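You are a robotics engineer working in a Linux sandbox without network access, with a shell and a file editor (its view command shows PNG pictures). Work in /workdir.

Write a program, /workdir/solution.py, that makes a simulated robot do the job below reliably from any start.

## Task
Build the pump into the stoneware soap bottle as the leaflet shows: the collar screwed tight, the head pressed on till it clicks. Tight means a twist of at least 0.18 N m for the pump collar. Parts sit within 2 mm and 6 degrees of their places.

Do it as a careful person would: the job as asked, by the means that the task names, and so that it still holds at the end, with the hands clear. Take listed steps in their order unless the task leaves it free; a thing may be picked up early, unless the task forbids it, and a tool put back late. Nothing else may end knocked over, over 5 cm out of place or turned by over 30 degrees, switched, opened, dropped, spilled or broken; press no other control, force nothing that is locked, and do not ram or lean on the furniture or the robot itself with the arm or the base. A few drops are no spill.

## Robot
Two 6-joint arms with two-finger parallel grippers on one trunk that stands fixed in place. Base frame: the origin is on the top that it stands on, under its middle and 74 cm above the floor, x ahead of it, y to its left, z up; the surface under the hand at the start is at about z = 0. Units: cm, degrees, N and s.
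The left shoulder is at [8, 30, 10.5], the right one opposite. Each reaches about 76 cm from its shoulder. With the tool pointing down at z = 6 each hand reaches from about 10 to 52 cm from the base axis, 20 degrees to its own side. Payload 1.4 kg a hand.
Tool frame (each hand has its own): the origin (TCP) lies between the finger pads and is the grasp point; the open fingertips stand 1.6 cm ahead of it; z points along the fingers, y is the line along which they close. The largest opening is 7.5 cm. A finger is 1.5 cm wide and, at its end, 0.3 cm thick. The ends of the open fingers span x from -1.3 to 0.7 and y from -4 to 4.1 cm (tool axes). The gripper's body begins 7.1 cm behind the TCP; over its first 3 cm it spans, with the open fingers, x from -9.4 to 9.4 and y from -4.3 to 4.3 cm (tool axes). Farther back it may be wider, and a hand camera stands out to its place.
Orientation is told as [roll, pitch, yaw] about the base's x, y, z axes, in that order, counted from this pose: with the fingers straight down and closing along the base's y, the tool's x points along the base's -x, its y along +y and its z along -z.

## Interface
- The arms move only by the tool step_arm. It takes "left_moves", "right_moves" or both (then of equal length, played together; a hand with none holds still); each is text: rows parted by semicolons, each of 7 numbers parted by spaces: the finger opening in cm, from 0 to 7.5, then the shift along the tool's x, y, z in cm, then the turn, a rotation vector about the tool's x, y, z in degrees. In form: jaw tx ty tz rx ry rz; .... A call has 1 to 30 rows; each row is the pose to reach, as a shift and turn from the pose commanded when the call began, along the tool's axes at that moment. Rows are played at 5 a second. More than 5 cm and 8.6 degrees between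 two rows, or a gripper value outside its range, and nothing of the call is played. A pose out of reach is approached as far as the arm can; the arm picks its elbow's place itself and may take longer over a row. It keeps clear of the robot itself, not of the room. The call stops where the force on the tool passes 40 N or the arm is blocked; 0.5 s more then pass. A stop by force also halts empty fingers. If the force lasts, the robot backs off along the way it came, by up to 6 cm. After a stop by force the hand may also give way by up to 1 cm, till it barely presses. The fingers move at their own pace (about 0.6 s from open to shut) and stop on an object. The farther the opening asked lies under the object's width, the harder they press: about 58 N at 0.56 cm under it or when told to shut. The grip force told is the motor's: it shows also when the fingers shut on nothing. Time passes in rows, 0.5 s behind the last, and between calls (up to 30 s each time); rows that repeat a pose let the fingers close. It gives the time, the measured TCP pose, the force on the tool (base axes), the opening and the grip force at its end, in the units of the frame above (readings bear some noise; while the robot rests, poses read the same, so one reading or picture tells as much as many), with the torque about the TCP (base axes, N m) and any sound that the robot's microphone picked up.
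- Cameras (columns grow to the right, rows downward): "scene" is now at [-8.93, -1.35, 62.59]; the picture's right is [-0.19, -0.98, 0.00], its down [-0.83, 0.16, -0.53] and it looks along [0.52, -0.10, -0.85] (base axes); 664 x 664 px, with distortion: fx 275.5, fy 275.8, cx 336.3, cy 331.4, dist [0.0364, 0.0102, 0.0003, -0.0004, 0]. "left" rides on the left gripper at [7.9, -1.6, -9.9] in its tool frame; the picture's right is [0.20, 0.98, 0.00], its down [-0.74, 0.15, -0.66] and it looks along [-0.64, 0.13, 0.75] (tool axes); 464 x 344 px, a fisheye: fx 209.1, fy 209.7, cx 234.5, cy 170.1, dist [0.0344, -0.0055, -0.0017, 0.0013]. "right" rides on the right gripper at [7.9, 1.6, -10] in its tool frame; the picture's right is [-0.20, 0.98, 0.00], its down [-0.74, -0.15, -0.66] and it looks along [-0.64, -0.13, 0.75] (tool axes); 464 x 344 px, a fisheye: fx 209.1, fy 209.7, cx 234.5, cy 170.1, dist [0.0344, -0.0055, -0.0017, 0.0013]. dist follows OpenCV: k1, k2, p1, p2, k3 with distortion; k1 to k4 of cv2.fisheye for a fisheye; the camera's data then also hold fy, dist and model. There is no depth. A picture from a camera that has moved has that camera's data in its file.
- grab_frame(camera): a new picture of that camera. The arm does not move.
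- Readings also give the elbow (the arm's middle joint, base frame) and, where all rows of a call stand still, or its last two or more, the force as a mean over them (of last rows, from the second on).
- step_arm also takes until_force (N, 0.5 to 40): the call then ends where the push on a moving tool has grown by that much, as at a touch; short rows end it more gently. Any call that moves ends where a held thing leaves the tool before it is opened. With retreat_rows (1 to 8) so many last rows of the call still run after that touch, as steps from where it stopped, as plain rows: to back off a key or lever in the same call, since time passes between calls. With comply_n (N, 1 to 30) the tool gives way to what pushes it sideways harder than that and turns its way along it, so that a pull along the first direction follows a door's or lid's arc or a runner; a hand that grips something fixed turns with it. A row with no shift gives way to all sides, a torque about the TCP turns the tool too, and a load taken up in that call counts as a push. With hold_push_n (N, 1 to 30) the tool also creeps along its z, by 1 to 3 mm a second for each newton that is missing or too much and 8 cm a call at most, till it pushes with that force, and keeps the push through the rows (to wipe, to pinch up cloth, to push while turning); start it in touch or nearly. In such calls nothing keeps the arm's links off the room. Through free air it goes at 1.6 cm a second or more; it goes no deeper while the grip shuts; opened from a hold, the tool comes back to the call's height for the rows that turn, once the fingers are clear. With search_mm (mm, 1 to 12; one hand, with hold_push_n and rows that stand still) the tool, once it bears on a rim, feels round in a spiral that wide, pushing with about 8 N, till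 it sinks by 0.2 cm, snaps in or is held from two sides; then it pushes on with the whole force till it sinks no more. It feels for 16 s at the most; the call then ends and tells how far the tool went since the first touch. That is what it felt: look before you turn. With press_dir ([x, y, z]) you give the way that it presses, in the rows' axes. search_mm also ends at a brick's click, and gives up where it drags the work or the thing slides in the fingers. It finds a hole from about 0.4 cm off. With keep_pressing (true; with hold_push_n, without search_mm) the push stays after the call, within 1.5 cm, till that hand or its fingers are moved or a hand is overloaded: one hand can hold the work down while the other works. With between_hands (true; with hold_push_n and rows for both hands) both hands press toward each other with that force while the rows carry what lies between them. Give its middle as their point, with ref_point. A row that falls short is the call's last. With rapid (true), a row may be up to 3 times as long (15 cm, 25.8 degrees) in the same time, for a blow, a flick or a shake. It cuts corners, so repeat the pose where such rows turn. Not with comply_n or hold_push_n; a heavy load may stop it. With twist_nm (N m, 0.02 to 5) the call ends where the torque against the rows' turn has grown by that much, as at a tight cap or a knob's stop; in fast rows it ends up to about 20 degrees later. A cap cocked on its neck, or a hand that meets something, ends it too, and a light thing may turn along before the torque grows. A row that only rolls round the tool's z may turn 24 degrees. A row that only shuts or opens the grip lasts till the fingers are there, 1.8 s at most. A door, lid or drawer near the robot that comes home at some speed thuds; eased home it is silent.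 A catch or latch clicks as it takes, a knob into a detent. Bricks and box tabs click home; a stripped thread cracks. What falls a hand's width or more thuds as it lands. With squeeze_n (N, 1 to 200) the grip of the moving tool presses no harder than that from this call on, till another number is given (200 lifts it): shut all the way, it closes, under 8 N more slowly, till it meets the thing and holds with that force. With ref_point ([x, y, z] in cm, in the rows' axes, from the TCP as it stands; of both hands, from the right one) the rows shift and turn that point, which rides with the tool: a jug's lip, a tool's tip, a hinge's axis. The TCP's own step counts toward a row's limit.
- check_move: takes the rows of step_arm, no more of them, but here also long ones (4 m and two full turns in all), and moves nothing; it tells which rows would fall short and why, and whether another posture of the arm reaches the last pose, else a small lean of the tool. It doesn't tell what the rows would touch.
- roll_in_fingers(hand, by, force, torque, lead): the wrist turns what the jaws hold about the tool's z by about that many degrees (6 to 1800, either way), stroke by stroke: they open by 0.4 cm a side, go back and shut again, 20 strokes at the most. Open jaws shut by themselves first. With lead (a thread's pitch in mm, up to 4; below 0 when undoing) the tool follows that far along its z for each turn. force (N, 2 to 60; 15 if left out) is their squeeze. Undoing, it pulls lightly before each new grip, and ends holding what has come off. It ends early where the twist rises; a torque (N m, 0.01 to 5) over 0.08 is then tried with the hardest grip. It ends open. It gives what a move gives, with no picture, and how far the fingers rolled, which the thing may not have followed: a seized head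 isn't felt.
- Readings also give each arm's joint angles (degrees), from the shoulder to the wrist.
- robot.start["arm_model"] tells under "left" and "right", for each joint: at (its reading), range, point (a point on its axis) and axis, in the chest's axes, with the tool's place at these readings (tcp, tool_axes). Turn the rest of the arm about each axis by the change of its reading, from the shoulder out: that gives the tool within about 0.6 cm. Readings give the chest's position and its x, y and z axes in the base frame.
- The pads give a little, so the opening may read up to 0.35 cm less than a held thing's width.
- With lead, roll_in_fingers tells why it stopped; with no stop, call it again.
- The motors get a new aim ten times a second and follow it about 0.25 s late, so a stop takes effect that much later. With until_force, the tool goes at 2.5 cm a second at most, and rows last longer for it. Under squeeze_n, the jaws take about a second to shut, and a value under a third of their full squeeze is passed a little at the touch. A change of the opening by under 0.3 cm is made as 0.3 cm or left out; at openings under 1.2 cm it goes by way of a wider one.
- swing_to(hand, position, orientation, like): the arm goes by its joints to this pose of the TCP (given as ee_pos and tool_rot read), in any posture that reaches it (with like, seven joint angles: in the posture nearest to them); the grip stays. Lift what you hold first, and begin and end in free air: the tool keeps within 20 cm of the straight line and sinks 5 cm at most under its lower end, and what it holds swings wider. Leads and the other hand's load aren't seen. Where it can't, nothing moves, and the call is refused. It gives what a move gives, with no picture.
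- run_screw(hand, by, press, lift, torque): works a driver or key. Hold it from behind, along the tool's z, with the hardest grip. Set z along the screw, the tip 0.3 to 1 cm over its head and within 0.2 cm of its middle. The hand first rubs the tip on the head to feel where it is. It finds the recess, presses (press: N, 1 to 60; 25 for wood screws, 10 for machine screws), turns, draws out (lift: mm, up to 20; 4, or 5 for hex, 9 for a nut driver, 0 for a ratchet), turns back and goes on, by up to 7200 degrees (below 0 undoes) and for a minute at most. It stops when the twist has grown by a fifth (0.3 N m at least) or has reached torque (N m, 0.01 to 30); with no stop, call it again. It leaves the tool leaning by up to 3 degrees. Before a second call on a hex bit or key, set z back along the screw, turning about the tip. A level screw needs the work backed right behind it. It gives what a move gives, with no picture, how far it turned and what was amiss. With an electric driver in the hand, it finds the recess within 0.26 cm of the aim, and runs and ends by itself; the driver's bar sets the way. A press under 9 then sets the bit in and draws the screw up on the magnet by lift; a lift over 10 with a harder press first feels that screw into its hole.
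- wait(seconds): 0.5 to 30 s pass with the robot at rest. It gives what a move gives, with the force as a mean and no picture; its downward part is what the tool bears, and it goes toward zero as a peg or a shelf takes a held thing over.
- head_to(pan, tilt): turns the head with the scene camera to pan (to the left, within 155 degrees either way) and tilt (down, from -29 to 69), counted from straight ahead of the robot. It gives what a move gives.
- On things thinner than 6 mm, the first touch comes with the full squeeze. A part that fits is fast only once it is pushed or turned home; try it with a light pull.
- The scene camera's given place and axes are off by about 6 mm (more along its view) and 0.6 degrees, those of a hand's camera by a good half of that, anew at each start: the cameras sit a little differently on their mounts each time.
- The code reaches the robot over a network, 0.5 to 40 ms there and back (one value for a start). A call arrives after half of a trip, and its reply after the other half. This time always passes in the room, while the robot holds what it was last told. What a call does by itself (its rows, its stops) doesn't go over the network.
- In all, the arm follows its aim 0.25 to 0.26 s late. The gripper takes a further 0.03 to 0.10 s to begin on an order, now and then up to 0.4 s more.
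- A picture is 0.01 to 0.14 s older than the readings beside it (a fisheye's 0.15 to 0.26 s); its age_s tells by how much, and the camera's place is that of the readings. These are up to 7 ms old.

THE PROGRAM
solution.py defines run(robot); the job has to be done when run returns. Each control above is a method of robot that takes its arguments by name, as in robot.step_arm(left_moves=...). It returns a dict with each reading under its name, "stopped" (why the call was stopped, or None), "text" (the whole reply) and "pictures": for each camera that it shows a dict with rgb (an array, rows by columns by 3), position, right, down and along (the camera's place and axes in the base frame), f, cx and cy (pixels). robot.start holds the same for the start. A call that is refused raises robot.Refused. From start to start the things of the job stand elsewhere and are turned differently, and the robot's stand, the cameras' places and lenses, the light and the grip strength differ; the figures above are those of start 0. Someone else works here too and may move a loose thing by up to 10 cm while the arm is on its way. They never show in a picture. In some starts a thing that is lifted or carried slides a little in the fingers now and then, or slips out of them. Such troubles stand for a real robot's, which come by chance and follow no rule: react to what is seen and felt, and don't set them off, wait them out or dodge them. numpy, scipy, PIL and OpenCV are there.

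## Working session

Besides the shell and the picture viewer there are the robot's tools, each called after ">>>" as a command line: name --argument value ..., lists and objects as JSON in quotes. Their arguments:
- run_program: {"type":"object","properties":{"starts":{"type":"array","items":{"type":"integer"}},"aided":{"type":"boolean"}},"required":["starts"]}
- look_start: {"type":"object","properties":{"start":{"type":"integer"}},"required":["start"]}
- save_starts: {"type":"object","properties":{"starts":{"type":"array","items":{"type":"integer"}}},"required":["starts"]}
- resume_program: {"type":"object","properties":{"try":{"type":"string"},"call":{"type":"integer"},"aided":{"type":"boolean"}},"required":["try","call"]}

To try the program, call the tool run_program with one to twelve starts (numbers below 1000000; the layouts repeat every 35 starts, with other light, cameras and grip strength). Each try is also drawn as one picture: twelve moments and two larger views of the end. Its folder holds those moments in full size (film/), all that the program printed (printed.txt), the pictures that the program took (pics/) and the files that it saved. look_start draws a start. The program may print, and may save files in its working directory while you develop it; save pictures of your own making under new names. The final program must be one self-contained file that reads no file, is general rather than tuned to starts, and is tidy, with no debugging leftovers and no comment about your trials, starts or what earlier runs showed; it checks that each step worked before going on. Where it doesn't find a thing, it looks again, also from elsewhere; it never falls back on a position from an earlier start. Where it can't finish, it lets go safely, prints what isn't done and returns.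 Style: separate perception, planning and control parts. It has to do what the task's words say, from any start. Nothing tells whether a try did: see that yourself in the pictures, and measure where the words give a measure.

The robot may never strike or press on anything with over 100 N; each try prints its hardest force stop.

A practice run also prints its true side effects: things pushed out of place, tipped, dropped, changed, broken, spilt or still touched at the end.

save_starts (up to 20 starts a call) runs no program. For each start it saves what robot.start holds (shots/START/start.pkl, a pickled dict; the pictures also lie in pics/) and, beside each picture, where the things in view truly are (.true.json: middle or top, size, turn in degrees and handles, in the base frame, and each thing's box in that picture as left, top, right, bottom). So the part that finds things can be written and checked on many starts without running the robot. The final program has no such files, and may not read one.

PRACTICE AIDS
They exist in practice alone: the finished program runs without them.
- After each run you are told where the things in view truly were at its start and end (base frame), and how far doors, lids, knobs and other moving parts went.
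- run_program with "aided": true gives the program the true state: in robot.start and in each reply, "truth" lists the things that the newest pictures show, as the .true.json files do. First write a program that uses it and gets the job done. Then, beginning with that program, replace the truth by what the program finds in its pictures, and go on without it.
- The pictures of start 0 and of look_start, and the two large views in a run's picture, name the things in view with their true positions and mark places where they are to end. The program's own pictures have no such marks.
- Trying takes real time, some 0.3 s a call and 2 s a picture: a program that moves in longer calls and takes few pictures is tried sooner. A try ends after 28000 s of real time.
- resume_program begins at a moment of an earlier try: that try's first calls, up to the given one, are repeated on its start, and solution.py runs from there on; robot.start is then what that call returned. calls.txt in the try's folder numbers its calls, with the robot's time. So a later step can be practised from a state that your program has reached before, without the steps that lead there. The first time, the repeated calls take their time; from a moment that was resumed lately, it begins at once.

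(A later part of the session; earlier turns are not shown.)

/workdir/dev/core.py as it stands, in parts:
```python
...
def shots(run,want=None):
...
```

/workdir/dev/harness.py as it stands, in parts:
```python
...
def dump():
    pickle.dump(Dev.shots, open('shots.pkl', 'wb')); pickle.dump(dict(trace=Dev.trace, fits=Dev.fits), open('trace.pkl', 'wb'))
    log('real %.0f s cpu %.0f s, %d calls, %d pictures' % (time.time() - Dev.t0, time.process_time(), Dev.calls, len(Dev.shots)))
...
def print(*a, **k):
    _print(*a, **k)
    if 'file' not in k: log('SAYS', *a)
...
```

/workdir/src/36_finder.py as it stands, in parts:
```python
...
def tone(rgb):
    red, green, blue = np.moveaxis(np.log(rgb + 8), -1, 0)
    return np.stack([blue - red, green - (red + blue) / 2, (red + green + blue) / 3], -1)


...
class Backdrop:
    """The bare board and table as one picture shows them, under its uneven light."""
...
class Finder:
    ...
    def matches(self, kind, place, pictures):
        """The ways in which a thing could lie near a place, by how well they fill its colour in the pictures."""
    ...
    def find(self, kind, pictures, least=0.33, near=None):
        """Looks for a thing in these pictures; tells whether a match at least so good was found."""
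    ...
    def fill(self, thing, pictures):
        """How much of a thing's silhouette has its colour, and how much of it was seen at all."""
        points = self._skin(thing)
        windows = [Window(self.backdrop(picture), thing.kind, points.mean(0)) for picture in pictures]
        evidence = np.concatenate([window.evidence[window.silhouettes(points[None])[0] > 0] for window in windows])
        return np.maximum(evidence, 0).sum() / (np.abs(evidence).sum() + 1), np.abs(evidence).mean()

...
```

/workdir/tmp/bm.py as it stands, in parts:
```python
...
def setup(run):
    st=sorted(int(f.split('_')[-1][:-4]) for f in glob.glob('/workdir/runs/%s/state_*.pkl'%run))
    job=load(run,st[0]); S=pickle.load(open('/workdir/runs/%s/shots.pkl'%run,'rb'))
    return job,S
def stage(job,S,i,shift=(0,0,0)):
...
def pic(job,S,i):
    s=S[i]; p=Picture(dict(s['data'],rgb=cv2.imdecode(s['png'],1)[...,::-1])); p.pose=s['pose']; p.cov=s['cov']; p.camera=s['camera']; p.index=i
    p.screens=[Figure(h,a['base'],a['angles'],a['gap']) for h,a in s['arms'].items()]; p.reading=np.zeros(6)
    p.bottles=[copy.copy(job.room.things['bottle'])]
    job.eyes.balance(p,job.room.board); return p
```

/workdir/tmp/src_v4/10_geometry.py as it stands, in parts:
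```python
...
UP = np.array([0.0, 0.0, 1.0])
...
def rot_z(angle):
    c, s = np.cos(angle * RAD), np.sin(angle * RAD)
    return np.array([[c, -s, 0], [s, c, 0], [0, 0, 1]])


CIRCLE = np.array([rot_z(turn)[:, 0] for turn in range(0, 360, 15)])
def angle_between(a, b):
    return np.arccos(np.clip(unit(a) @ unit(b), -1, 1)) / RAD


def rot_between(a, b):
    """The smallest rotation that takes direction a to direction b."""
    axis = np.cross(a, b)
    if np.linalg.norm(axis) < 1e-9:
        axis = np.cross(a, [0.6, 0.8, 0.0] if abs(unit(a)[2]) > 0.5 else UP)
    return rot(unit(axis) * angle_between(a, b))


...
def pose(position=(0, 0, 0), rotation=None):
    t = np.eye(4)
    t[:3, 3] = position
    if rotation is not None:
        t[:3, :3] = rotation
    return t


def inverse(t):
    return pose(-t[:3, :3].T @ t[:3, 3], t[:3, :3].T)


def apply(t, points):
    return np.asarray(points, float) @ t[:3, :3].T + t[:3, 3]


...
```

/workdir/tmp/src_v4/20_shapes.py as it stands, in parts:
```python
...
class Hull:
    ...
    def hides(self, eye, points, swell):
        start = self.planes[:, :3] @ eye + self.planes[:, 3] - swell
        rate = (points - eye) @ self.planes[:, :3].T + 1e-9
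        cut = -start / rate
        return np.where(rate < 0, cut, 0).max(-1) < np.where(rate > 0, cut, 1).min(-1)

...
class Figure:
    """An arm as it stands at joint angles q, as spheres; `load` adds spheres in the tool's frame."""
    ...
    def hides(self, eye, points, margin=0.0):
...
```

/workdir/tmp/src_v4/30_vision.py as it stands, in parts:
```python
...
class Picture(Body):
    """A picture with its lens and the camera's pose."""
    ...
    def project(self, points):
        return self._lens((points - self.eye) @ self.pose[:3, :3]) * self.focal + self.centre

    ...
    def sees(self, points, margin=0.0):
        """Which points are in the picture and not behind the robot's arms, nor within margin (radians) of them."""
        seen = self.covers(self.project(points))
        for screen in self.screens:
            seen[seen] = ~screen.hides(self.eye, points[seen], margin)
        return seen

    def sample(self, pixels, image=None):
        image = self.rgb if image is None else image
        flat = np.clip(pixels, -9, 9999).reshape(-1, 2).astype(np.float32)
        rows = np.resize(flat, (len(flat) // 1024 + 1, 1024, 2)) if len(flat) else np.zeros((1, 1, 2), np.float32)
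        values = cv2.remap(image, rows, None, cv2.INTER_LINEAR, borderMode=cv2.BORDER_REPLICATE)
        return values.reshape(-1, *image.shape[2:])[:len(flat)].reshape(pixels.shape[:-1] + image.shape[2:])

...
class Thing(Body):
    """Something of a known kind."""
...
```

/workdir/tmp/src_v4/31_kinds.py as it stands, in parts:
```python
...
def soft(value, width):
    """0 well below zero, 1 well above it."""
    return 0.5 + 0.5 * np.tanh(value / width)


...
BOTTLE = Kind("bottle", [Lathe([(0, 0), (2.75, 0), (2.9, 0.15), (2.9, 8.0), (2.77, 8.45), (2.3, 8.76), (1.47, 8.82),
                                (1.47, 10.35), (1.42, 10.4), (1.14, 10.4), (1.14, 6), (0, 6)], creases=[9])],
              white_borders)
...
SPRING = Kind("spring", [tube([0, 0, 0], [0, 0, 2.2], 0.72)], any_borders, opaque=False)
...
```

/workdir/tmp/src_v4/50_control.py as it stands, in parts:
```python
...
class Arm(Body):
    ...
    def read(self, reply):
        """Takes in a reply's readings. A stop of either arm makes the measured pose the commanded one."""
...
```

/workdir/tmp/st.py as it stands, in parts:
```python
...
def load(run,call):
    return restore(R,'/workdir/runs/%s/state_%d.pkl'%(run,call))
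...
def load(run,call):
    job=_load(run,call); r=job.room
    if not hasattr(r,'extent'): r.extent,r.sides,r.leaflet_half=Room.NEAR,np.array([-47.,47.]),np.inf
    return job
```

```bash
cd /workdir && sed -n 763,777p runs/074_start2026/calls.txt | cut -c1-260; cat tmp/bm.py; cat tmp/st.py; sed -n 255,297p src/36_finder.py; cat src/31_kinds.py | sed -n 1,100p
```

```text
763 1056.4 s grab_frame
764 1058.4 s step_arm
765 1059.7 s step_arm
766 1061.1 s step_arm
767 1062.4 s step_arm
768 1063.7 s step_arm
769 1065.5 s step_arm
770 1066.8 s step_arm
771 1068.2 s step_arm
772 1069.7 s step_arm
773 1072.2 s step_arm
774 1073.2 s wait
775 1073.2 s grab_frame
776 1073.2 s grab_frame
777 1075.0 s step_arm
exec(open('/workdir/tmp/st.py').read())
import time
np.set_printoptions(precision=2,suppress=True,linewidth=200)
def note(*a): pass
def setup(run):
    st=sorted(int(f.split('_')[-1][:-4]) for f in glob.glob('/workdir/runs/%s/state_*.pkl'%run))
    job=load(run,st[0]); S=pickle.load(open('/workdir/runs/%s/shots.pkl'%run,'rb'))
    return job,S
def stage(job,S,i,shift=(0,0,0)):
    s=S[i]; room=job.room
    for n,at in s['things'].items():
        t=room.things.setdefault(n,Thing(KINDS[n],at)); t.carrier=None; t.pose=at
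    for n in list(room.things):
        if n not in s['things'] or n in [a['held'] for a in s['arms'].values()]: del room.things[n]
    for n in s['built']:
        if n in room.things: room.things[n].pose=shifted(room.things[n].pose,np.array(shift,float))
    room.built=[n for n in s['built'] if n in room.things]
def pic(job,S,i):
    s=S[i]; p=Picture(dict(s['data'],rgb=cv2.imdecode(s['png'],1)[...,::-1])); p.pose=s['pose']; p.cov=s['cov']; p.camera=s['camera']; p.index=i
    p.screens=[Figure(h,a['base'],a['angles'],a['gap']) for h,a in s['arms'].items()]; p.reading=np.zeros(6)
    p.bottles=[copy.copy(job.room.things['bottle'])]
    job.eyes.balance(p,job.room.board); return p
import sys,pickle,glob,os
os.makedirs('/tmp/w',exist_ok=True);os.chdir('/tmp/w')
for f in sorted(glob.glob('/workdir/src/*.py'))+['/workdir/dev/harness.py']: exec(compile(open(f).read(),f,'exec'))
class R: start={}
def load(run,call):
    return restore(R,'/workdir/runs/%s/state_%d.pkl'%(run,call))
def fits(run): return pickle.load(open('/workdir/runs/%s/trace.pkl'%run,'rb'))['fits']
_load=load
def load(run,call):
    job=_load(run,call); r=job.room
    if not hasattr(r,'extent'): r.extent,r.sides,r.leaflet_half=Room.NEAR,np.array([-47.,47.]),np.inf
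    return job
        """A thing so turned, with its centre over these places, lowered on to what is under it:
        its skins, its origins, and by how far its weight misses its support."""
        centre = self.skins[kind].mean(0)
        points = (self.skins[kind] - centre) @ turns.transpose(0, 2, 1).astype(np.float32)
        points[..., :2] += places[:, None].astype(np.float32)
        gaps = points[..., 2] - self.room.floor(points).astype(np.float32)
        lift = 0.25 * LOOKS[kind].cell - gaps.min(1)
        points[..., 2] += lift[:, None]
        ways = CIRCLE[::3, :2].astype(np.float32)
        aloft = np.maximum(gaps + lift[:, None] - 0.15, 0)[..., None]
        props = (points - points.mean(1, keepdims=True))[..., :2] @ ways.T - 5 * aloft
        return points, np.column_stack([places, lift]) - turns @ centre, np.maximum(-props.max(1).min(1), 0)

    def matches(self, kind, place, pictures):
        """The ways in which a thing could lie near a place, by how well they fill its colour in the pictures."""
        middle = np.r_[place[:2], self.room.floor(place) + (5 if kind is BOTTLE else 1)]
        windows = [Window(self.backdrop(picture), kind, middle) for picture in pictures]
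        tilts, seeds = LOOKS[kind].tilts, []
        for tilt, yaw, spin in itertools.product(tilts, range(0, 360, 30), (90, 270)):
            lying = 0 < tilt < 180
            if kind is HEAD and (lying or spin == 90) or spin == 90 and (lying or yaw < 60):
                seeds.append((0, rot_z(yaw) @ rot_y(tilt) @ rot_z(spin), middle[:2]))
        for scatter, keep in zip((1, 0.8, 0.7, 0.6, 0.5, 0.35, 0.25, 0.15, 0.1), (36, 24, 16, 12, 9, 7, 5, 5, 5)):
            noise = self.random.normal(size=(len(seeds), max(16, 150 // len(seeds)), 5)) * scatter
            noise *= self.random.uniform(size=noise.shape) < 0.7
            noise[:, 0] = 0
            twists = noise[..., :3].reshape(-1, 3) * [1, 1, 1.3] * (len(tilts) > 1) * min(14, 35 / kind.radius)
            _, turns, places = (np.repeat(column, noise.shape[1], 0) for column in zip(*seeds))
            turns = Rotation.from_rotvec(twists, degrees=True).as_matrix() @ turns
            places = places + noise[..., 3:].reshape(-1, 2) * (0.5 + kind.radius / 8)
            points, origins, toppling = self._resting(kind, turns, places)
            scores = sum(window.scores(points, origins, turns) for window in windows)
            unlikely = 0.25 * np.tanh(2 * toppling) + (kind is GASKET) * (turns[:, 2, 2] < 0.75)
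            scores = (scores - np.abs(scores) * unlikely).reshape(noise.shape[:2])
            best = scores.argmax(1) + np.arange(len(seeds)) * noise.shape[1]
            best = best[np.argsort(-scores.max(1))]
            best = best[np.argsort(repeats(kind, turns[best]), kind="stable")][:keep]
            seeds = [(scores.flat[i], turns[i], places[i]) for i in best]
        return [Match(scores.flat[i], self._fit(windows, points[i]), pose(origins[i], turns[i])) for i in best]

    @staticmethod
    def _fit(windows, points):
        found, wrong, whole = sum(window.overlap(points) for window in windows)


BOARD_BLUENESS = 0.2  # in a picture without a colour cast


def soft(value, width):
    """0 well below zero, 1 well above it."""
    return 0.5 + 0.5 * np.tanh(value / width)


def blueness(rgb):
    return np.log((rgb[..., 2] + 8) / (rgb[..., 0] + 8))


def any_borders(inner, outer):
    return 1.0


def board_borders(inner, outer):
    return (soft(blueness(inner) + 0.03, 0.06) * soft(-0.08 - blueness(outer), 0.06)
            * soft(blueness(inner) - blueness(outer) - 0.25, 0.08)
            * soft(np.minimum(inner.max(-1), outer.max(-1)) - 50, 10))


def black_borders(inner, outer):
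    return soft(outer.max(-1) / (inner.max(-1) + 10) - 1.35, 0.15) * soft(120 - inner.max(-1), 15)


def white_borders(inner, outer):
    return soft(0.3 - np.abs(blueness(inner) + 0.05), 0.05) * soft(inner.max(-1) - 30, 12)


def blue_borders(inner, outer):
    return soft(blueness(inner) - 0.45, 0.1) * soft(blueness(inner) - blueness(outer) - 0.15, 0.08)


def brass_borders(inner, outer):
    return soft(-0.1 - blueness(inner), 0.1) * soft(blueness(outer) - blueness(inner), 0.15)


def wood_borders(inner, outer):
    return soft(-0.25 - blueness(inner), 0.08) * soft(blueness(outer) - blueness(inner) - 0.2, 0.1)


class Kind:
    """What is known of a thing: its solids, and how its edges look."""

    def __init__(self, name, solids, borders, contrast=0.5, opaque=True):
        self.name, self.solids, self.borders, self.contrast, self.opaque = name, solids, borders, contrast, opaque
        self.shell = np.vstack([solid.shell() for solid in solids])
        self.middle = (self.shell.min(0) + self.shell.max(0)) / 2
        self.radius = np.linalg.norm(self.shell - self.middle, axis=1).max() + 0.1


def tube(start, end, radius):
    """A closed cylinder between two points."""
    start, end = np.array(start, float), np.array(end, float)
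    length = np.linalg.norm(end - start)
    return Lathe([(0, 0), (radius, 0), (radius, length), (0, length)], pose(start, rot_between(UP, end - start)))


BOARD = Kind("board", [Slab()], board_borders, 0.2)
BOTTLE = Kind("bottle", [Lathe([(0, 0), (2.75, 0), (2.9, 0.15), (2.9, 8.0), (2.77, 8.45), (2.3, 8.76), (1.47, 8.82),
                                (1.47, 10.35), (1.42, 10.4), (1.14, 10.4), (1.14, 6), (0, 6)], creases=[9])],
              white_borders)
GASKET = Kind("gasket", [Lathe([(1.1, 0), (1.41, 0), (1.46, 0.05), (1.46, 0.22), (1.41, 0.27), (1.1, 0.27)])],
              black_borders)
BARREL = Kind("barrel", [Lathe([(0, 0), (0.3, 0), (0.3, 5.12), (1.07, 5.81), (1.07, 9.7), (1.455, 9.7), (1.455, 10),
                                (1.065, 10), (1.065, 10.79), (0.82, 10.79), (0.82, 7.1), (0, 7.1)], creases=[9])],
              white_borders, 0.3)
BALL = Kind("ball", [Lathe([(0.6 * np.sin(a), -0.6 * np.cos(a)) for a in np.linspace(0, np.pi, 13)])], any_borders)
SPRING = Kind("spring", [tube([0, 0, 0], [0, 0, 2.2], 0.72)], any_borders, opaque=False)
PISTON = Kind("piston", [Lathe([(0, 0), (0.7, 0), (0.745, 0.05), (0.745, 0.9), (0.7, 0.96), (0.49, 0.96), (0.49, 3.54),
                                (0.45, 3.58), (0, 3.58)])], blue_borders)
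COLLAR = Kind("collar", [Lathe([(1.57, 0), (1.88, 0), (1.88, 2.56), (1.83, 2.61), (1.27, 2.61), (1.27, 2.93),
                                (0.56, 2.93), (0.56, 2.3), (1.57, 2.3)], creases=[6])], brass_borders)
HEAD = Kind("head", [Lathe([(0.52, 0), (0.85, 0), (0.85, 0.96), (1.16, 0.96), (1.28, 1.08), (1.28, 2.02), (1.1, 2.2),
                            (0, 2.2), (0, 0.95), (0.52, 0.95)]),
                     tube([1.1, 0, 1.63], [3.75, 0, 1.63], 0.32), tube([3.65, 0, 1.66], [4.2, 0, 1.25], 0.32)],
            brass_borders)


def finger_pair(gap):
    return Kind("fingers", [loft(*[(z, x0, x1, side * (y0 + gap / 2), side * (y1 + gap / 2))
                                   for z, x0, x1, y0, y1 in sections])
                            for side in (1, -1) for sections in (FINGER_TIP, FINGER_ROOT)], black_borders, 0.3)


def peg(radius, height):
    return Kind("peg", [tube([0, 0, 0], [0, 0, height], radius)], wood_borders)


LEAFLET_HALF = 21.0  # of its width
BLOCK = Kind("block", [loft((0, -2, 2, -2, 2), (3.6, -2, 2, -2, 2))], wood_borders)
PEG_SEATS = {GASKET: (-5.5, 7.5, 2.12), BALL: (-6.0, -8.0, 2.95)}  # on the board, as are the fixtures' places
FIXTURES = [(BLOCK, (6, 13)), (peg(1.12, 0.9), PEG_SEATS[GASKET][:2]), (peg(0.6, 1.15), PEG_SEATS[BALL][:2]),
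            (peg(0.42, 0.82), (-4.5, 14)), (peg(0.42, 0.6), (5.5, -14))]
```

```bash
cd /workdir && sed -n 463,465p runs/074_start2026/log.txt | cut -c1-600; grep -h "pressed" -A1 runs/07[0-4]*/log.txt | grep -c "snap"; for r in runs/06[5-9]* runs/07*; do [ -f $r/printed.txt ] && grep -H "head does not sit" $r/printed.txt; done
```

```text
[768 1064s] pressed [-0.8  1.4 22.1] 13.01
[769 1066s] NOTE step_arm stopped in row 4 (left hand): the arm was blocked; the commanded pose is now the measured one ['stopped in row 4 (left hand): the arm was blocked; the commanded pose is now the measured one']
[776 1073s]   measured #95 pics [306, 307] | bottle 0.92/173 t0.1 err [-0.04  0.04  0.  ] | piston 0.64/30 t1.0 err [-0.06  0.16 -0.05] | collar 0.73/261 t0.4 err [-0.04  0.04  0.03] | head 0.66/278 t1.1 err [-0.04  0.13  0.05]
8
runs/074_start2026/printed.txt:the head does not sit in its place
runs/074_start2026/printed.txt:the head does not sit in its place
```

```bash
cd /workdir && cat dev/harness.py | head -150; ls -d runs/*/shots.pkl | wc -l; ls -d runs/*/shots.pkl | cut -d/ -f2 | cut -d_ -f1 | uniq -c | tr '\n' ' '; nproc; free -g | head -2
```

```text
import pickle, time, traceback, os, io
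np.set_printoptions(precision=2, suppress=True, linewidth=220)
NAMES = {'bottle': 'stoneware bottle', 'gasket': 'neck gasket', 'barrel': 'pump barrel', 'ball': 'valve ball', 'spring': 'pump spring',
         'piston': 'pump piston', 'collar': 'pump collar', 'head': 'pump head'}
KINDS = {k.name: k for k in (BOTTLE, GASKET, BARREL, BALL, SPRING, PISTON, COLLAR, HEAD)}
class Dev:
    truth = {}; shots = []; calls = 0; tag = None; t0 = time.time(); time = 0; worker = job = None; pictures = []; trace = []; fits = []; reply = None
_log = open('log.txt', 'w')
def log(*a): print('[%d %.0fs]' % (Dev.calls, Dev.time), *a, file=_log, flush=True)
_call = Link.call
def call(self, name, **kw):
    r = _call(self, name, **kw)
    if r is None: log('REFUSED', name, {k: v for k, v in kw.items() if 'moves' not in k}); return r
    Dev.calls += 1; Dev.time = r.get('time_s', Dev.time); Dev.reply = r
    for t in r.get('truth', []): Dev.truth[t['name']] = dict(t, call=Dev.calls)
    odd = [l for l in r['text'].split('\n') if l and not l.startswith(('time_s', 'left', 'right', 'chest', 'head pan', 'stops so far')) or 'reach' in l]
    if name != 'grab_frame':
        if r['stopped'] or odd: log('NOTE', name, r['stopped'], odd)
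        Dev.trace.append((Dev.calls, name, {h: (a.command, a.reading, a.force, a.moment, a.gap) for h, a in self.arms.items()}))
    return r
Link.call = call
_develop = Eyes.develop
def develop(self, camera, data):
    p = _develop(self, camera, data)
    p.index = len(Dev.shots); Dev.pictures = Dev.pictures[-30:] + [p]
    Dev.shots.append(dict(camera=camera, data={k: v for k, v in data.items() if k != 'rgb'}, png=cv2.imencode('.png', data['rgb'][..., ::-1])[1], pose=p.pose, cov=p.cov, tag=Dev.tag, call=Dev.calls,
        arms={h: dict(base=a.base, angles=a.angles, gap=a.gap, reading=a.reading, lag=a.lag, mount=a.calibration.mount, held=a.held and a.held.kind.name, grasp=a.held and a.held.seat) for h, a in self.arms.items()},
        truth=dict(Dev.truth), board=self.room.board.pose, things={n: t.pose for n, t in self.room.things.items()}, built=list(self.room.built), support=self.room.board.support * self.room.board.points))
    return p
Eyes.develop = develop
def dump():
    pickle.dump(Dev.shots, open('shots.pkl', 'wb')); pickle.dump(dict(trace=Dev.trace, fits=Dev.fits), open('trace.pkl', 'wb'))
    log('real %.0f s cpu %.0f s, %d calls, %d pictures' % (time.time() - Dev.t0, time.process_time(), Dev.calls, len(Dev.shots)))
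def to_world(room):
    B = Dev.truth['blue work board']
    return room.board.pose @ inverse(pose([*B['centre'][:2], 0], rot_z(B['yaw'] + 90)))
def true_centre(room, name): return apply(to_world(room), Dev.truth[NAMES[name]]['centre'])
def rel(name):
    """true centre of a part relative to the bottle's foot"""
    if NAMES[name] not in Dev.truth: return ''
    T, B = Dev.truth[NAMES[name]], Dev.truth[NAMES['bottle']]
    return 'TRUE %s origin %s tilt %s yaw %s (call %d) bottle %s tilt %s yaw %s' % (name, np.array(T['centre']) - B['centre'] + [0, 0, 5.2 - KINDS[name].middle[2]], T['tilt'], T['yaw'], T.get('call', 0), B['centre'], B['tilt'], B['yaw'])
def err(t):
    W = Dev.worker
    if NAMES.get(t.kind.name) not in Dev.truth or 'blue work board' not in Dev.truth: return ''
    T = Dev.truth[NAMES[t.kind.name]]
    return 'err %s%s' % (apply(t.pose, t.kind.middle) - true_centre(Dev.job.room, t.kind.name), ' T%.0f' % T['tilt'] if T['tilt'] > 1 else '')
def note(what, *a):
    if what == 'measured':
        things, pictures = a
        Dev.fits.append(dict(things=[(t.kind.name, t.pose, t.cov) for t in things], pictures=[(p.index, p.pose) for p in pictures]))
        log('  measured #%d pics' % (len(Dev.fits) - 1), [p.index for p in pictures], *['| %s %.2f/%d t%.1f %s' % (t.kind.name, t.support, t.points, angle_between(t.axis, UP), err(t)) for t in things])
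    elif what in ('before grip', 'gripped', 'lifted'):
        step, arm, tool = a
        log(what, step.name, 'pad off', apply(arm.tool, PAD) - apply(tool, PAD), 'gap', arm.gap, 'q', arm.angles.round(0), 'lag', arm.lag)
    elif what == 'gate':
        step, arm, goal, off = a
        log(what, step.name, 'off', off, 'turn', difference(arm.tool, goal)[3:], 'gap', arm.gap, rel(step.name))
    elif what in ('dipped', 'stroke'):
        step, arm, *rest = a
        log(what, step.name, np.array(rest), 'lag', arm.lag, rel(step.name))
    elif what == 'way':
        step, way = a
        log('WAY', step.name, 'cost %.1f' % way.cost, way.hand, 'spare' if way.pinch is step.spare else 'spout' if way.pinch is SPOUT_PINCH else step.pinches.index(way.pinch), 'lean %.0f' % angle_between(way.hold[:3, 2], -UP), 'open', way.opening, 'cpu %.0f' % time.process_time())
    elif what == 'found':
        name, m = a
        log('found', name, *(['NONE'] if m.pose is None else ['fit %.2f at' % m.fit, m.pose[:3, 3], 't%.0f' % angle_between(m.pose[:3, 2], UP), err(Thing(KINDS[name], m.pose))]))
    elif what == 'rival':
        name, m, t = a
        log('  rival', name, 'score %.2f fit %.2f t%.0f -> t%.0f support %.2f' % (m.score, m.fit, angle_between(m.pose[:3, 2], UP), angle_between(t.axis, UP), t.support))
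    elif what == 'seat':
        log('SEAT', a[0].name, np.array(a[1:]), rel(a[0].name))
    elif what == 'inside':
        log('inside', a[0].name, 'pic', len(Dev.shots) - 1, np.array(a[1:]), rel(a[0].name))
    elif what == 'tighten':
        turn, twist, other, arm, holder, start = a
        log('  tighten turn %.1f twist %.3f holder %.3f' % (turn, twist, other), 'read %.1f' % -difference(arm.tool, start)[5], 'F', arm.force, holder.force, 'M', arm.moment, holder.moment)
    elif what == 'tightening':
        log('TIGHTENING', a[0], a[1][:3, 3], a[1][:3, 2])
    else: log(what, *[round(x, 2) if isinstance(x, float) else x for x in a])
_print = print
def print(*a, **k):
    _print(*a, **k)
    if 'file' not in k: log('SAYS', *a)
_build = Job.build
def build(self, step):
    Dev.tag = step.name; Dev.worker = self.worker; checkpoint(step.name); _build(self, step)
Job.build = build
_screw = Screwer.screw
def screw(self, step):
    Dev.tag = 'screw'; checkpoint('screw'); _screw(self, step)
Screwer.screw = screw
_tighten = Screwer.tighten
def tighten(self, step):
    Dev.tag = 'tighten'; checkpoint('tighten'); return _tighten(self, step)
Screwer.tighten = tighten
_survey = Job.survey
def survey(self, arm, *a):
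    tag, Dev.tag = Dev.tag, 'survey'; r = _survey(self, arm, *a); Dev.tag = tag; return r
Job.survey = survey
def run(robot):
    try:
        if robot.start.get('time_s', 0) > 1:
            job = restore(robot, RESUME)
            try:
                for step in STEPS:
                    if step.name in job.to_do: job.build(step)
            except Trouble as trouble: print(trouble)
            job.put_down(); job.park(); print('to do', job.to_do)
        else:
            for t in robot.start.get('truth', []): Dev.truth[t['name']] = dict(t, call=0)
            Dev.job = Job(robot); Dev.job.run()
    except Exception:
        log(traceback.format_exc()); _print(traceback.format_exc()[-700:])
    finally:
        for c, v in getattr(Dev.job.eyes, 'casts', {}).items(): log('CAST', c, len(v), np.round(v[:4], 2), np.round(np.percentile(v, [5, 25, 50, 75, 95]), 2) if v else '')
        for n in KINDS: log('END', rel(n))
        dump()
SHARED = STEPS + [p for s in STEPS for p in (*s.pinches, s.spare)] + [BODY_PINCH, SPOUT_PINCH]
class _P(pickle.Pickler):
    def persistent_id(s, o):
        if o is Dev.job.link.robot: return 'robot'
        if isinstance(o, (Step, Pinch)) and o in SHARED: return 'shared:%d' % SHARED.index(o)
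        if isinstance(o, Backdrop): return 'none'
        if isinstance(o, Kind) and o.name in KINDS: return 'kind:' + o.name
        if isinstance(o, type) or callable(o) and hasattr(o, '__code__'):
            if globals().get(o.__name__) is o: return 'global:' + o.__name__
def checkpoint(name):
    f = io.BytesIO(); _P(f).dump((Dev.job, Dev.truth, Dev.calls, Dev.time)); open('state_%d.pkl' % Dev.calls, 'wb').write(f.getvalue()); log('CHECKPOINT', name, Dev.calls)
def restore(robot, path):
    class U(pickle.Unpickler):
        def persistent_load(s, i): return robot if i == 'robot' else None if i == 'none' else SHARED[int(i[7:])] if i.startswith('shared:') else KINDS[i[5:]] if i.startswith('kind:') else globals()[i[7:]]
    Dev.job, Dev.truth, Dev.calls, Dev.time = U(open(path, 'rb')).load(); Dev.worker = Dev.job.worker; Dev.job.finder.latest = {}
    log('restored', Dev.time, robot.start.get('time_s'))
    return Dev.job
56
      1 012       6 013       4 014       1 017       1 018       1 019       1 022       1 032       1 034       1 036       1 037       5 039       2 040       3 044       6 045       1 058       1 059       1 064       8 065       1 072       1 073       8 074 2
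               total        used        free      shared  buff/cache   available
Mem:               3           0           2           0           0           3
```

```bash
cd /workdir && cat > tmp/tex.py <<'EOF'
exec(open('/workdir/tmp/bm.py').read())
rng=np.random.default_rng(0); rows=[]
def speck(L,p,mid):
    pts=mid+(np.vstack([r*CIRCLE for r in (0.15,0.35,0.55)]))@rot_between(UP,mid-p.eye).T
    if not p.sees(pts,0.03).all(): return None
    u=p.project(pts).astype(np.float32)
    return np.median(cv2.remap(L,u[None,:,0],u[None,:,1],1))
for f in sorted(glob.glob('/workdir/runs/*/shots.pkl')):
    run=f.split('/')[-2]
    try: S=pickle.load(open(f,'rb'))
    except Exception as e: print(run,e); continue
    for i,s in enumerate(S):
        T=s['truth'].get('pump spring'); B=s['truth'].get('blue work board')
        if not T or not B or s['tag'] not in('survey','spring',None) or T['centre'][2]>3 or 'bottle' not in s['things']: continue
        if any(a['held'] for a in s['arms'].values()): continue
        im=cv2.imdecode(s['png'],1)[...,::-1]
        p=Picture(dict(s['data'],rgb=im)); p.pose=s['pose']; p.screens=[Figure(h,a['base'],a['angles'],a['gap']) for h,a in s['arms'].items()]
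        W=s['board']@inverse(pose([*B['centre'][:2],0],rot_z(B['yaw']+90)))
        mid=apply(W,T['centre'])
        if Thing(BOTTLE,s['things']['bottle']).hides(p.eye,mid[None],1.0)[0]: continue
        G=tone(im.astype(np.float32))[...,2]
        L=cv2.GaussianBlur(np.abs(cv2.GaussianBlur(G,(0,0),0.6)-cv2.GaussianBlur(G,(0,0),2.0)),(0,0),1.0)
        res=p.focal[0]/np.linalg.norm(mid-p.eye)
        v=speck(L,p,mid)
        if v is not None: rows.append((run,i,s['camera'],1,res,v,T['tilt']))
        for _ in range(6):
            m=apply(s['board'],np.r_[rng.uniform(-14,14),rng.uniform(-25,25),2.0])
            v=speck(L,p,m)
            if v is not None: rows.append((run,i,s['camera'],0,p.focal[0]/np.linalg.norm(m-p.eye),v,0))
pickle.dump(rows,open('/workdir/tmp/tex.pkl','wb'))
A=np.array([r[3:6] for r in rows])
for lo,hi in ((0,4.5),(4.5,6),(6,8),(8,11),(11,14),(14,40)):
    m=(A[:,1]>=lo)&(A[:,1]<hi)
    print(lo,hi,'true',(m&(A[:,0]==1)).sum(),np.percentile(A[m&(A[:,0]==1),2],[1,5,25,50,75]).round(3) if (m&(A[:,0]==1)).any() else '','| other',(m&(A[:,0]==0)).sum(),np.percentile(A[m&(A[:,0]==0),2],[25,50,75,90,95]).round(3).tolist())
    print('    ',np.percentile(A[m&(A[:,0]==1),2],[0,1,5,25,50,75]).round(3).tolist())
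EOF
time python3 tmp/tex.py
```

```text
0 4.5 true 572 [0.04 0.08 0.1  0.15 0.22] | other 3534 [0.005, 0.012, 0.023, 0.059, 0.097]
     [0.017, 0.042, 0.076, 0.104, 0.151, 0.22]
4.5 6 true 115 [0.02 0.04 0.08 0.12 0.15] | other 725 [0.004, 0.008, 0.019, 0.057, 0.083]
     [0.023, 0.024, 0.042, 0.083, 0.124, 0.155]
6 8 true 143 [0.05 0.06 0.08 0.1  0.12] | other 802 [0.004, 0.008, 0.02, 0.064, 0.097]
     [0.037, 0.046, 0.058, 0.079, 0.101, 0.124]
8 11 true 72 [0.03 0.08 0.12 0.17 0.28] | other 501 [0.004, 0.006, 0.014, 0.05, 0.083]
     [0.006, 0.028, 0.077, 0.125, 0.171, 0.276]
11 14 true 37 [0.07 0.07 0.08 0.09 0.11] | other 62 [0.004, 0.005, 0.011, 0.056, 0.076]
     [0.064, 0.067, 0.074, 0.084, 0.093, 0.114]
14 40 true 43 [0.06 0.08 0.11 0.16 0.22] | other 33 [0.003, 0.005, 0.022, 0.058, 0.074]
     [0.057, 0.064, 0.08, 0.114, 0.159, 0.221]
real	0m28.924s
user	0m25.389s
sys	0m1.895s
```

```bash
cd /workdir && cat src/30_vision.py | sed -n 1,90p; cat src/34_eyes.py | sed -n 1,140p; ls tmp/*.py | tr '\n' ' '
```

```text
# ======================================================================================
# PERCEPTION 1: pictures, and fitting known shapes to their edges
# ======================================================================================


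def spread(shift, turn):
    """Covariance of a pose with these deviations in cm and degrees."""
    return np.diag(np.r_[np.ones(3) * shift, np.ones(3) * turn] ** 2)


class Body:
    """Something with a pose. It may ride on a carrier: `seat` is then its pose on that, and
    `cov` says how well the seat is known."""

    carrier = None

    @property
    def pose(self):
        return self.seat if self.carrier is None else self.carrier.pose @ self.seat

    @pose.setter
    def pose(self, at):
        self.seat = at if self.carrier is None else inverse(self.carrier.pose) @ at

    @property
    def position(self):
        return self.pose[:3, 3]

    def ride(self, carrier):
        at, self.carrier = self.pose, carrier
        self.pose = at

    def carriers(self):
        return [self] if self.carrier is None else [self, *self.carrier.carriers()]


class Picture(Body):
    """A picture with its lens and the camera's pose."""

    def __init__(self, data):
        self.rgb = np.ascontiguousarray(data["rgb"], np.float32)
        self.focal = np.array([data["f"], data["fy"]])
        self.centre = np.array([data["cx"], data["cy"]])
        self.dist = data["dist"]
        self.fisheye = data["model"] == "fisheye"
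        u, _, vt = np.linalg.svd(np.column_stack([data["right"], data["down"], data["along"]]))
        self.pose = pose(data["position"], u @ vt)
        self.cov = spread(0.8, 0.8)
        self.camera = self.reading = self.backdrop = None
        self.screens, self.bottles = [], []  # the arms and the bottle as they stood for it

    @property
    def eye(self):
        return self.pose[:3, 3]

    def _lens(self, p):
        k = self.dist
        if self.fisheye:
            r = np.hypot(p[..., 0], p[..., 1]) + 1e-9
            t = np.arctan2(r, p[..., 2])
            return p[..., :2] * (t * np.polyval([k[3], k[2], k[1], k[0], 1], t * t) / r)[..., None]
        x, y = np.moveaxis(p[..., :2] / np.maximum(p[..., 2:], 1e-3), -1, 0)
        r2 = x * x + y * y
        gain = np.polyval([k[4], k[1], k[0], 1], r2)
        return np.stack([x * gain + 2 * k[2] * x * y + k[3] * (r2 + 2 * x * x),
                         y * gain + 2 * k[3] * x * y + k[2] * (r2 + 2 * y * y)], -1)

    def project(self, points):
        return self._lens((points - self.eye) @ self.pose[:3, :3]) * self.focal + self.centre

    def covers(self, pixels, border=3):
        inside = ((pixels > border) & (pixels < np.array(self.rgb.shape[1::-1]) - 1 - border)).all(-1)
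        if self.fisheye:
            inside &= np.linalg.norm(pixels - self.centre, axis=-1) < 231 - border
        return inside

    def sees(self, points, margin=0.0):
        """Which points are in the picture and not behind the robot's arms, nor within margin (radians) of them."""
        seen = self.covers(self.project(points))
        for screen in self.screens:
            seen[seen] = ~screen.hides(self.eye, points[seen], margin)
        return seen

    def sample(self, pixels, image=None):
        image = self.rgb if image is None else image
        flat = np.clip(pixels, -9, 9999).reshape(-1, 2).astype(np.float32)
        rows = np.resize(flat, (len(flat) // 1024 + 1, 1024, 2)) if len(flat) else np.zeros((1, 1, 2), np.float32)
        values = cv2.remap(image, rows, None, cv2.INTER_LINEAR, borderMode=cv2.BORDER_REPLICATE)


# ======================================================================================
# PERCEPTION 3: measuring the bottle, the built parts and the part in the hand
# ======================================================================================

CELL = 0.06


def facing_axes(picture, middle, up):
    """Two axes of a plane through middle that faces the camera, the first rising along up."""
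    ray = unit(middle - picture.eye)
    across = unit(np.cross(ray, up))
    return np.array([np.cross(across, ray), across])


def facing_grid(picture, middle, up, half):
    """A square of points round middle, CELL apart, that faces the camera."""
    cells = np.moveaxis(np.mgrid[-half:half + 1, -half:half + 1], 0, -1)
    return middle + CELL * cells @ facing_axes(picture, middle, up)


def stripes(picture, pixels):
    """How strongly a grid of pixels is striped along its rows."""
    shade = np.log(picture.sample(pixels).mean(-1) + 20)
    fine, coarse = (cv2.GaussianBlur(shade, (0, 0), 1.2, sigmaY=blur) for blur in (0.6, 1.2))
    return cv2.GaussianBlur(np.abs(fine - coarse), (0, 0), 1)


def changes(picture, pixels, earlier, steady):
    """How much a grid of pixels has changed since an earlier picture, which is matched to its steady cells."""
    def change(shift, cells):
        offset = tone(picture.sample(pixels[cells])) - tone(earlier.sample(pixels[cells] + shift))
        return np.linalg.norm(offset - np.median(offset[steady[cells]], 0), axis=-1)

    shift = min(itertools.product(np.arange(-5, 5.1, 0.5), repeat=2),
                key=lambda shift: np.minimum(change(shift, np.s_[::2, ::2])[steady[::2, ::2]], 0.3).mean())
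    return cv2.GaussianBlur(change(shift, np.s_[:]), (0, 0), 0.6, sigmaY=1.5)


def coil_shift(spring, slides, pictures, screens, unstaged=None):
    """How far a spring has slid along these two directions. Being shiny and airy, it has no clear outline:
    its silhouette is matched to where a picture is striped, or differs from the unstaged one without it."""
    middle, half = apply(spring.pose, SPRING.middle), 42
    shifts = np.mgrid[-0.9:0.91:0.03, -0.9:0.91:0.03].reshape(2, -1).T @ slides
    scores = -0.15 * (shifts ** 2).sum(1)
    for picture in pictures:
        points = facing_grid(picture, middle, spring.axis, half)
        pixels, beyond = picture.project(points), points + 3 * unit(points - picture.eye)
        silhouette, seen = spring.hides(picture.eye, beyond, 0), picture.sees(points)
        for screen in screens:
            seen &= ~screen.hides(picture.eye, beyond, 0.12)

        def evidence(signs, known):
            core = signs[silhouette & known]
            if len(core) <= 30:
                return 0 * signs
            return np.clip(np.log(signs / np.median(core) + 1e-3) + 0.7, -0.4, 0.4) * known

        votes = evidence(stripes(picture, pixels), seen)
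        if unstaged and np.abs(difference(unstaged.pose, picture.pose)).max() < 1.5:
            known = seen & unstaged.sees(points + 60 * unit(points - picture.eye), 0.05)
            steady = known & ~spring.hides(picture.eye, beyond, 0.4)
            if steady[::2, ::2].sum() > 150 and known[silhouette].sum() > 0.6 * seen[silhouette].sum():
                votes = evidence(changes(picture, pixels, unstaged, steady), known)
        sums = cv2.filter2D(votes.astype(np.float32), -1, silhouette * CELL ** 2, borderType=cv2.BORDER_CONSTANT)
        scores += picture.sample(half + shifts @ facing_axes(picture, middle, spring.axis)[::-1].T / CELL, sums)
    return shifts[scores.argmax()]


def is_outlined(kind):
    """The ball and the spring mirror what is round them, so their outlines tell little."""
    return kind not in (BALL, SPRING)


def is_doubtful(thing):
    return is_outlined(thing.kind) and thing.support < 0.36


class Eyes:
    """Takes pictures and pins each of them to the board, whose place defines the world."""

    # a held part's play in the fingers (cm and degrees, in the tool's axes), and the reaches of its fit
    FIRM = [0.04, 0.03, 0.04], [0.7, 1, 0.5], (10, 3, 2, 2)
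    LOOSE = [0.25, 0.03, 0.25], [1.5, 5, 1], (20, 5, 2, 2)

    def __init__(self, link):
        self.link, self.arms = link, link.arms
        self.room = None
        self.scene = None
        self.unstaged = None  # a picture of the bottle before a part was brought to it
        self.casts = defaultdict(list)  # by how much the board has looked too blue to each camera

    def balance(self, picture, board):
        """Takes the colour cast out of a picture, going by all that its camera has shown of the board."""
        points = apply(board.pose, np.mgrid[-11:12:2, -17:18:2, BOARD_TOP:2].reshape(3, -1).T)
        points, casts = points[picture.sees(points)], self.casts[picture.camera]
        if len(points) > 40:
            casts.append(np.median(blueness(picture.sample(picture.project(points)))) - BOARD_BLUENESS)
        cast = np.clip(np.median(casts or 0), -0.25, 0.25)
        picture.rgb = picture.rgb * np.exp([cast / 2, 0, -cast / 2]).astype(np.float32)

    def find_board(self, picture):
        """The place of the board's size and shape that is bluest beside the table round it; or None."""
        points = np.moveaxis(np.mgrid[5:65:0.5, -45:45:0.5, BOARD_TOP:2], 0, -1)[:, :, 0]
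        blues = blueness(picture.sample(picture.project(points)))
        blues = np.clip(blues, *np.percentile(blues, [25, 90])) - np.median(blues)
        cells, matches = np.moveaxis(np.mgrid[-28:28.1:0.5, -28:28.1:0.5], 0, -1), []
        for turn in range(-90, 90, 3):
            out = (np.abs(cells @ rot_z(turn)[:2, :2]) - BOARD_HALF).max(-1)
            scores = cv2.filter2D(blues, -1, -np.sign(out) * (np.abs(out) < 2.5), borderType=cv2.BORDER_CONSTANT)
            matches.append((scores.max(), turn, points.reshape(-1, 3)[scores.argmax()]))
        _, turn, middle = max(matches)
        board = Thing(BOARD, pose([*middle[:2], 0], rot_z(turn)), spread([2, 2, 0], [0, 0, 5]))
        self.balance(picture, board)
        fit([board], [picture], (10, 6, 4, 2, 2))
        board.cov = spread(0, 0)
        return board if board.support > 0.6 else None

    def look(self, camera):
        return self.develop(camera, self.link.call("grab_frame", camera=camera)["pictures"][camera])

    def develop(self, camera, data):
        picture = Picture(data)
        picture.camera = camera
        picture.bottles = [copy.copy(thing) for thing in self.room.things.values() if thing.kind is BOTTLE]
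        arm = self.arms.get(camera)
        if arm:
            arm.true_to(None)
            picture.reading = arm.reading
            picture.pose, picture.cov = arm.calibration.camera(arm.reading, arm.lag)
        elif self.scene is not None and np.allclose(self.scene[0], picture.pose, atol=0.05):
            picture.pose, picture.cov = self.scene[1], self.scene[2] + spread(0.02, 0.02)
        given, cov = picture.pose, picture.cov
        picture.screens = [each.standing for each in self.arms.values()]
        doubt = 3.6 * np.sqrt(4 * np.trace(cov[:3, :3]) + np.trace(cov[3:, 3:]))
        reaches = (30, 20, 10, 5, 3, 2) if doubt > 2.5 and arm else (10, 5, 3, 2) if doubt > 1.2 else (5, 2)
        board = self.room.board
        self.balance(picture, board)
        fit([board], [picture], reaches, self.room.obstacles())
tmp/a1.py tmp/b1.py tmp/b2.py tmp/b3.py tmp/bm.py tmp/bm1.py tmp/bm2.py tmp/bm3.py tmp/bm4.py tmp/bt.py tmp/c1.py tmp/c2.py tmp/c2lib.py tmp/c3.py tmp/c4.py tmp/carry.py tmp/cb.py tmp/col1.py tmp/d1.py tmp/d2.py tmp/dbg.py tmp/e.py tmp/e1.py tmp/e2.py tmp/e3.py tmp/e4.py tmp/ed.py tmp/f1.py tmp/f2.py tmp/f3.py tmp/f4.py tmp/f5.py tmp/f6.py tmp/final_v1.py tmp/final_v2.py tmp/final_v3.py tmp/final_v4.py tmp/fx1.py tmp/fx2.py tmp/g1.py tmp/g2.py tmp/g3.py tmp/g4.py tmp/gs.py tmp/h1.py tmp/i1.py tmp/i2.py tmp/inside.py tmp/k1.py tmp/k2.py tmp/k3.py tmp/l1.py tmp/m1.py tmp/m2.py tmp/m3.py tmp/m4.py tmp/n1.py tmp/n2.py tmp/o1.py tmp/p1.py tmp/p2.py tmp/p3.py tmp/p4.py tmp/p5.py tmp/pc.py tmp/pl.py tmp/probe.py tmp/r1.py tmp/s1.py tmp/s10.py tmp/s11.py tmp/s12.py tmp/s13.py tmp/s14.py tmp/s15.py tmp/s2.py tmp/s3.py tmp/s4.py tmp/s5.py tmp/s6.py tmp/s7.py tmp/s8.py tmp/s9.py tmp/solution_dev_025.py tmp/st.py tmp/t1.py tmp/t2.py tmp/t3.py tmp/t4.py tmp/t5.py tmp/t6.py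 tmp/tex.py tmp/tr.py tmp/v1.py tmp/v2.py tmp/v3.py tmp/v4.py tmp/v5.py tmp/v6.py tmp/v7.py tmp/v8.py tmp/w1.py tmp/w2.py tmp/w3.py tmp/w4.py tmp/w5.py tmp/w6.py tmp/w7.py tmp/w8.py tmp/wb1.py tmp/wb2.py tmp/wb3.py tmp/x2.py 
```

```bash
cd /workdir && sed -n 90,96p src/30_vision.py; cat > tmp/sb.py <<'EOF'
exec(open('/workdir/tmp/bm.py').read())
MODE=sys.argv[1]
_ev=Backdrop.evidence
def speckle(self,points):
    if not hasattr(self,'sp'):
        G=tone(self.picture.rgb)[...,2]
        self.sp=cv2.GaussianBlur(np.abs(cv2.GaussianBlur(G,(0,0),0.6)-cv2.GaussianBlur(G,(0,0),2.0)),(0,0),1.0)
    return self.picture.sample(self.picture.project(points),self.sp)
def evidence(self,points,kind):
    v=_ev(self,points,kind)
    if kind is not SPRING or MODE=='old': return v
    s=speckle(self,points); known=v!=0
    if MODE=='gate': return (np.minimum(v,2*soft(s-0.03,0.02)-0.8)*known).astype(np.float32)
    if MODE=='mix':
        t=np.tanh((s-0.05)/0.025)
        return (np.clip(np.minimum(v+0.5*np.maximum(t,0),2*soft(s-0.03,0.02)-0.8),-1,1)*known).astype(np.float32)
    if MODE=='avg':
        t=np.tanh((s-0.05)/0.025)
        return (np.clip(0.6*v+0.6*t,-1,1)*known).astype(np.float32)
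Backdrop.evidence=evidence
res=dict(stock=[],conf=[],there=[])
for f in sorted(glob.glob('/workdir/runs/*/shots.pkl')):
    run=f.split('/')[-2]
    if run<'039': continue
    try: job,S=setup(run)
    except Exception as e: continue
    room=job.room; F=job.finder
    def truth(s):
        T=s['truth'].get('pump spring'); B=s['truth'].get('blue work board')
        if not T or not B: return None,None
        W=s['board']@inverse(pose([*B['centre'][:2],0],rot_z(B['yaw']+90))); return apply(W,T['centre']),T['tilt']
    first=next((i for i,s in enumerate(S) if s['tag']=='gasket'),None)
    if first:
        stage(job,S,first-1); ids=[first-1]+[i for i in range(first) if S[i]['tag']=='survey' and S[i]['camera']!='scene']
        for n in ('spring',): room.things.pop(n,None)
        F.letdowns=[]; P=[pic(job,S,i) for i in ids]; mid,tilt=truth(S[first-1])
        got=[]; note=lambda w,n,m=None,*a: got.append(m) if w=='found' else None
        ok=F.find(SPRING,P); e=np.linalg.norm((apply(room.things['spring'].pose,SPRING.middle)-mid)[:2]) if ok else 99
        res['stock'].append((run,round(e,2),round(float(got[-1].fit),2)))
    note=lambda *a:None; n=0
    for i,s in enumerate(S):
        if s['tag']!='spring' or s['camera']=='scene' or any(a['held'] for a in s['arms'].values()): continue
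        mid,tilt=truth(s)
        if mid is None or mid[2]>3 or np.linalg.norm(s['pose'][:3,3]-mid)>17 or 'spring' not in s['things']: continue
        if np.linalg.norm(apply(s['things']['spring'],SPRING.middle)-mid)>2 or n>=5: continue
        n+=1; stage(job,S,i); p=pic(job,S,i); t=room.things['spring']; t.points=0; t.support=0
        m=F.matches(SPRING,mid,[p])[0]
        ax=angle_between(m.pose[:3,2],UP); ax=min(ax,180-ax); tilt=min(tilt,180-tilt)
        res['conf'].append((run,i,round(float(m.fit),2),round(float(m.score),2),round(np.linalg.norm((apply(m.pose,SPRING.middle)-mid)[:2]),2),round(ax),tilt))
        if tilt<5: t.pose=pose(mid-UP*1.1); res['there'].append(F.fill(t,[p])[0])
st=np.array([r[1:] for r in res['stock']]); print(MODE,'stock n',len(st),'bad',[r for r in res['stock'] if r[1]>1.5],'err med',np.median(st[:,0]),'fit',np.percentile(st[:,1],[0,10,50]))
c=np.array([r[2:] for r in res['conf']]); print('conf n',len(c),'fit',np.percentile(c[:,0],[0,5,25,50]),'score',np.percentile(c[:,1],[0,5,25,50]),'err',np.percentile(c[:,2],[50,75,95,100]),'tilt wrong',(np.abs(c[:,3]-c[:,4])>25).sum(), 'rejected',((c[:,0]<0.3)|(c[:,1]<=0)).sum())
print('fill',np.percentile(res['there'],[0,5,25,50]))
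EOF
(python3 tmp/sb.py old; python3 tmp/sb.py gate) > tmp/sb1.txt 2>&1 & (python3 tmp/sb.py mix; python3 tmp/sb.py avg) > tmp/sb2.txt 2>&1; wait; cat tmp/sb1.txt tmp/sb2.txt
```

```text
        values = cv2.remap(image, rows, None, cv2.INTER_LINEAR, borderMode=cv2.BORDER_REPLICATE)
        return values.reshape(-1, *image.shape[2:])[:len(flat)].reshape(pixels.shape[:-1] + image.shape[2:])

    def across(self, points, normals, offsets):
        """Colours along the normals of an outline, at these offsets in pixels: on three lines side by side."""
        start = self.project(points)
        size = np.linalg.norm(points - self.eye, axis=1, keepdims=True) / self.focal[0]
Traceback (most recent call last):
  File "/workdir/tmp/sb.py", line 36, in <module>
    F.letdowns=[]; P=[pic(job,S,i) for i in ids]; mid,tilt=truth(S[first-1])
                      ~~~^^^^^^^^^
  File "<string>", line 22, in pic
  File "/workdir/src/34_eyes.py", line 97, in balance
    points, casts = points[picture.sees(points)], self.casts[picture.camera]
                                                  ^^^^^^^^^^
AttributeError: 'Eyes' object has no attribute 'casts'
Traceback (most recent call last):
  File "/workdir/tmp/sb.py", line 36, in <module>
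    F.letdowns=[]; P=[pic(job,S,i) for i in ids]; mid,tilt=truth(S[first-1])
                      ~~~^^^^^^^^^
  File "<string>", line 22, in pic
  File "/workdir/src/34_eyes.py", line 97, in balance
    points, casts = points[picture.sees(points)], self.casts[picture.camera]
                                                  ^^^^^^^^^^
AttributeError: 'Eyes' object has no attribute 'casts'
Traceback (most recent call last):
  File "/workdir/tmp/sb.py", line 36, in <module>
    F.letdowns=[]; P=[pic(job,S,i) for i in ids]; mid,tilt=truth(S[first-1])
                      ~~~^^^^^^^^^
  File "<string>", line 22, in pic
  File "/workdir/src/34_eyes.py", line 97, in balance
    points, casts = points[picture.sees(points)], self.casts[picture.camera]
                                                  ^^^^^^^^^^
AttributeError: 'Eyes' object has no attribute 'casts'
Traceback (most recent call last):
  File "/workdir/tmp/sb.py", line 36, in <module>
    F.letdowns=[]; P=[pic(job,S,i) for i in ids]; mid,tilt=truth(S[first-1])
                      ~~~^^^^^^^^^
  File "<string>", line 22, in pic
  File "/workdir/src/34_eyes.py", line 97, in balance
    points, casts = points[picture.sees(points)], self.casts[picture.camera]
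                                                  ^^^^^^^^^^
AttributeError: 'Eyes' object has no attribute 'casts'
```

```bash
cd /workdir && sed -i "s/    room=job.room; F=job.finder/    room=job.room; F=job.finder; job.eyes.casts=getattr(job.eyes,'casts',defaultdict(list))/" tmp/sb.py; export OMP_NUM_THREADS=1 OPENBLAS_NUM_THREADS=1; (python3 tmp/sb.py old; python3 tmp/sb.py gate) > tmp/sb1.txt 2>&1 & (python3 tmp/sb.py mix; python3 tmp/sb.py avg) > tmp/sb2.txt 2>&1; wait; cat tmp/sb1.txt tmp/sb2.txt | tail -30
```

```text
old stock n 25 bad [('074_start2024', np.float64(5.35), 0.62), ('074_start2025', np.float64(58.62), 0.66)] err med 0.13 fit [0.62 0.68 0.73]
conf n 45 fit [0.36 0.5  0.74 0.78] score [0.09 0.4  2.02 2.52] err [0.17 0.3  0.48 1.03] tilt wrong 7 rejected 0
fill [0.36 0.43 0.95 0.98]
gate stock n 25 bad [] err med 0.14 fit [0.34 0.69 0.74]
conf n 45 fit [0.37 0.48 0.75 0.78] score [0.09 0.35 2.02 2.46] err [0.19 0.28 0.7  1.26] tilt wrong 7 rejected 0
fill [0.35 0.43 0.95 0.98]
mix stock n 25 bad [] err med 0.1 fit [0.56 0.62 0.72]
conf n 45 fit [0.52 0.58 0.7  0.77] score [0.89 1.11 2.65 2.8 ] err [0.16 0.27 0.45 1.01] tilt wrong 3 rejected 0
fill [0.75 0.79 0.98 0.99]
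avg stock n 25 bad [] err med 0.13 fit [0.56 0.58 0.7 ]
conf n 45 fit [0.53 0.6  0.67 0.77] score [0.92 1.3  2.4  2.8 ] err [0.18 0.29 0.54 1.43] tilt wrong 4 rejected 0
fill [0.72 0.78 0.97 0.99]
```

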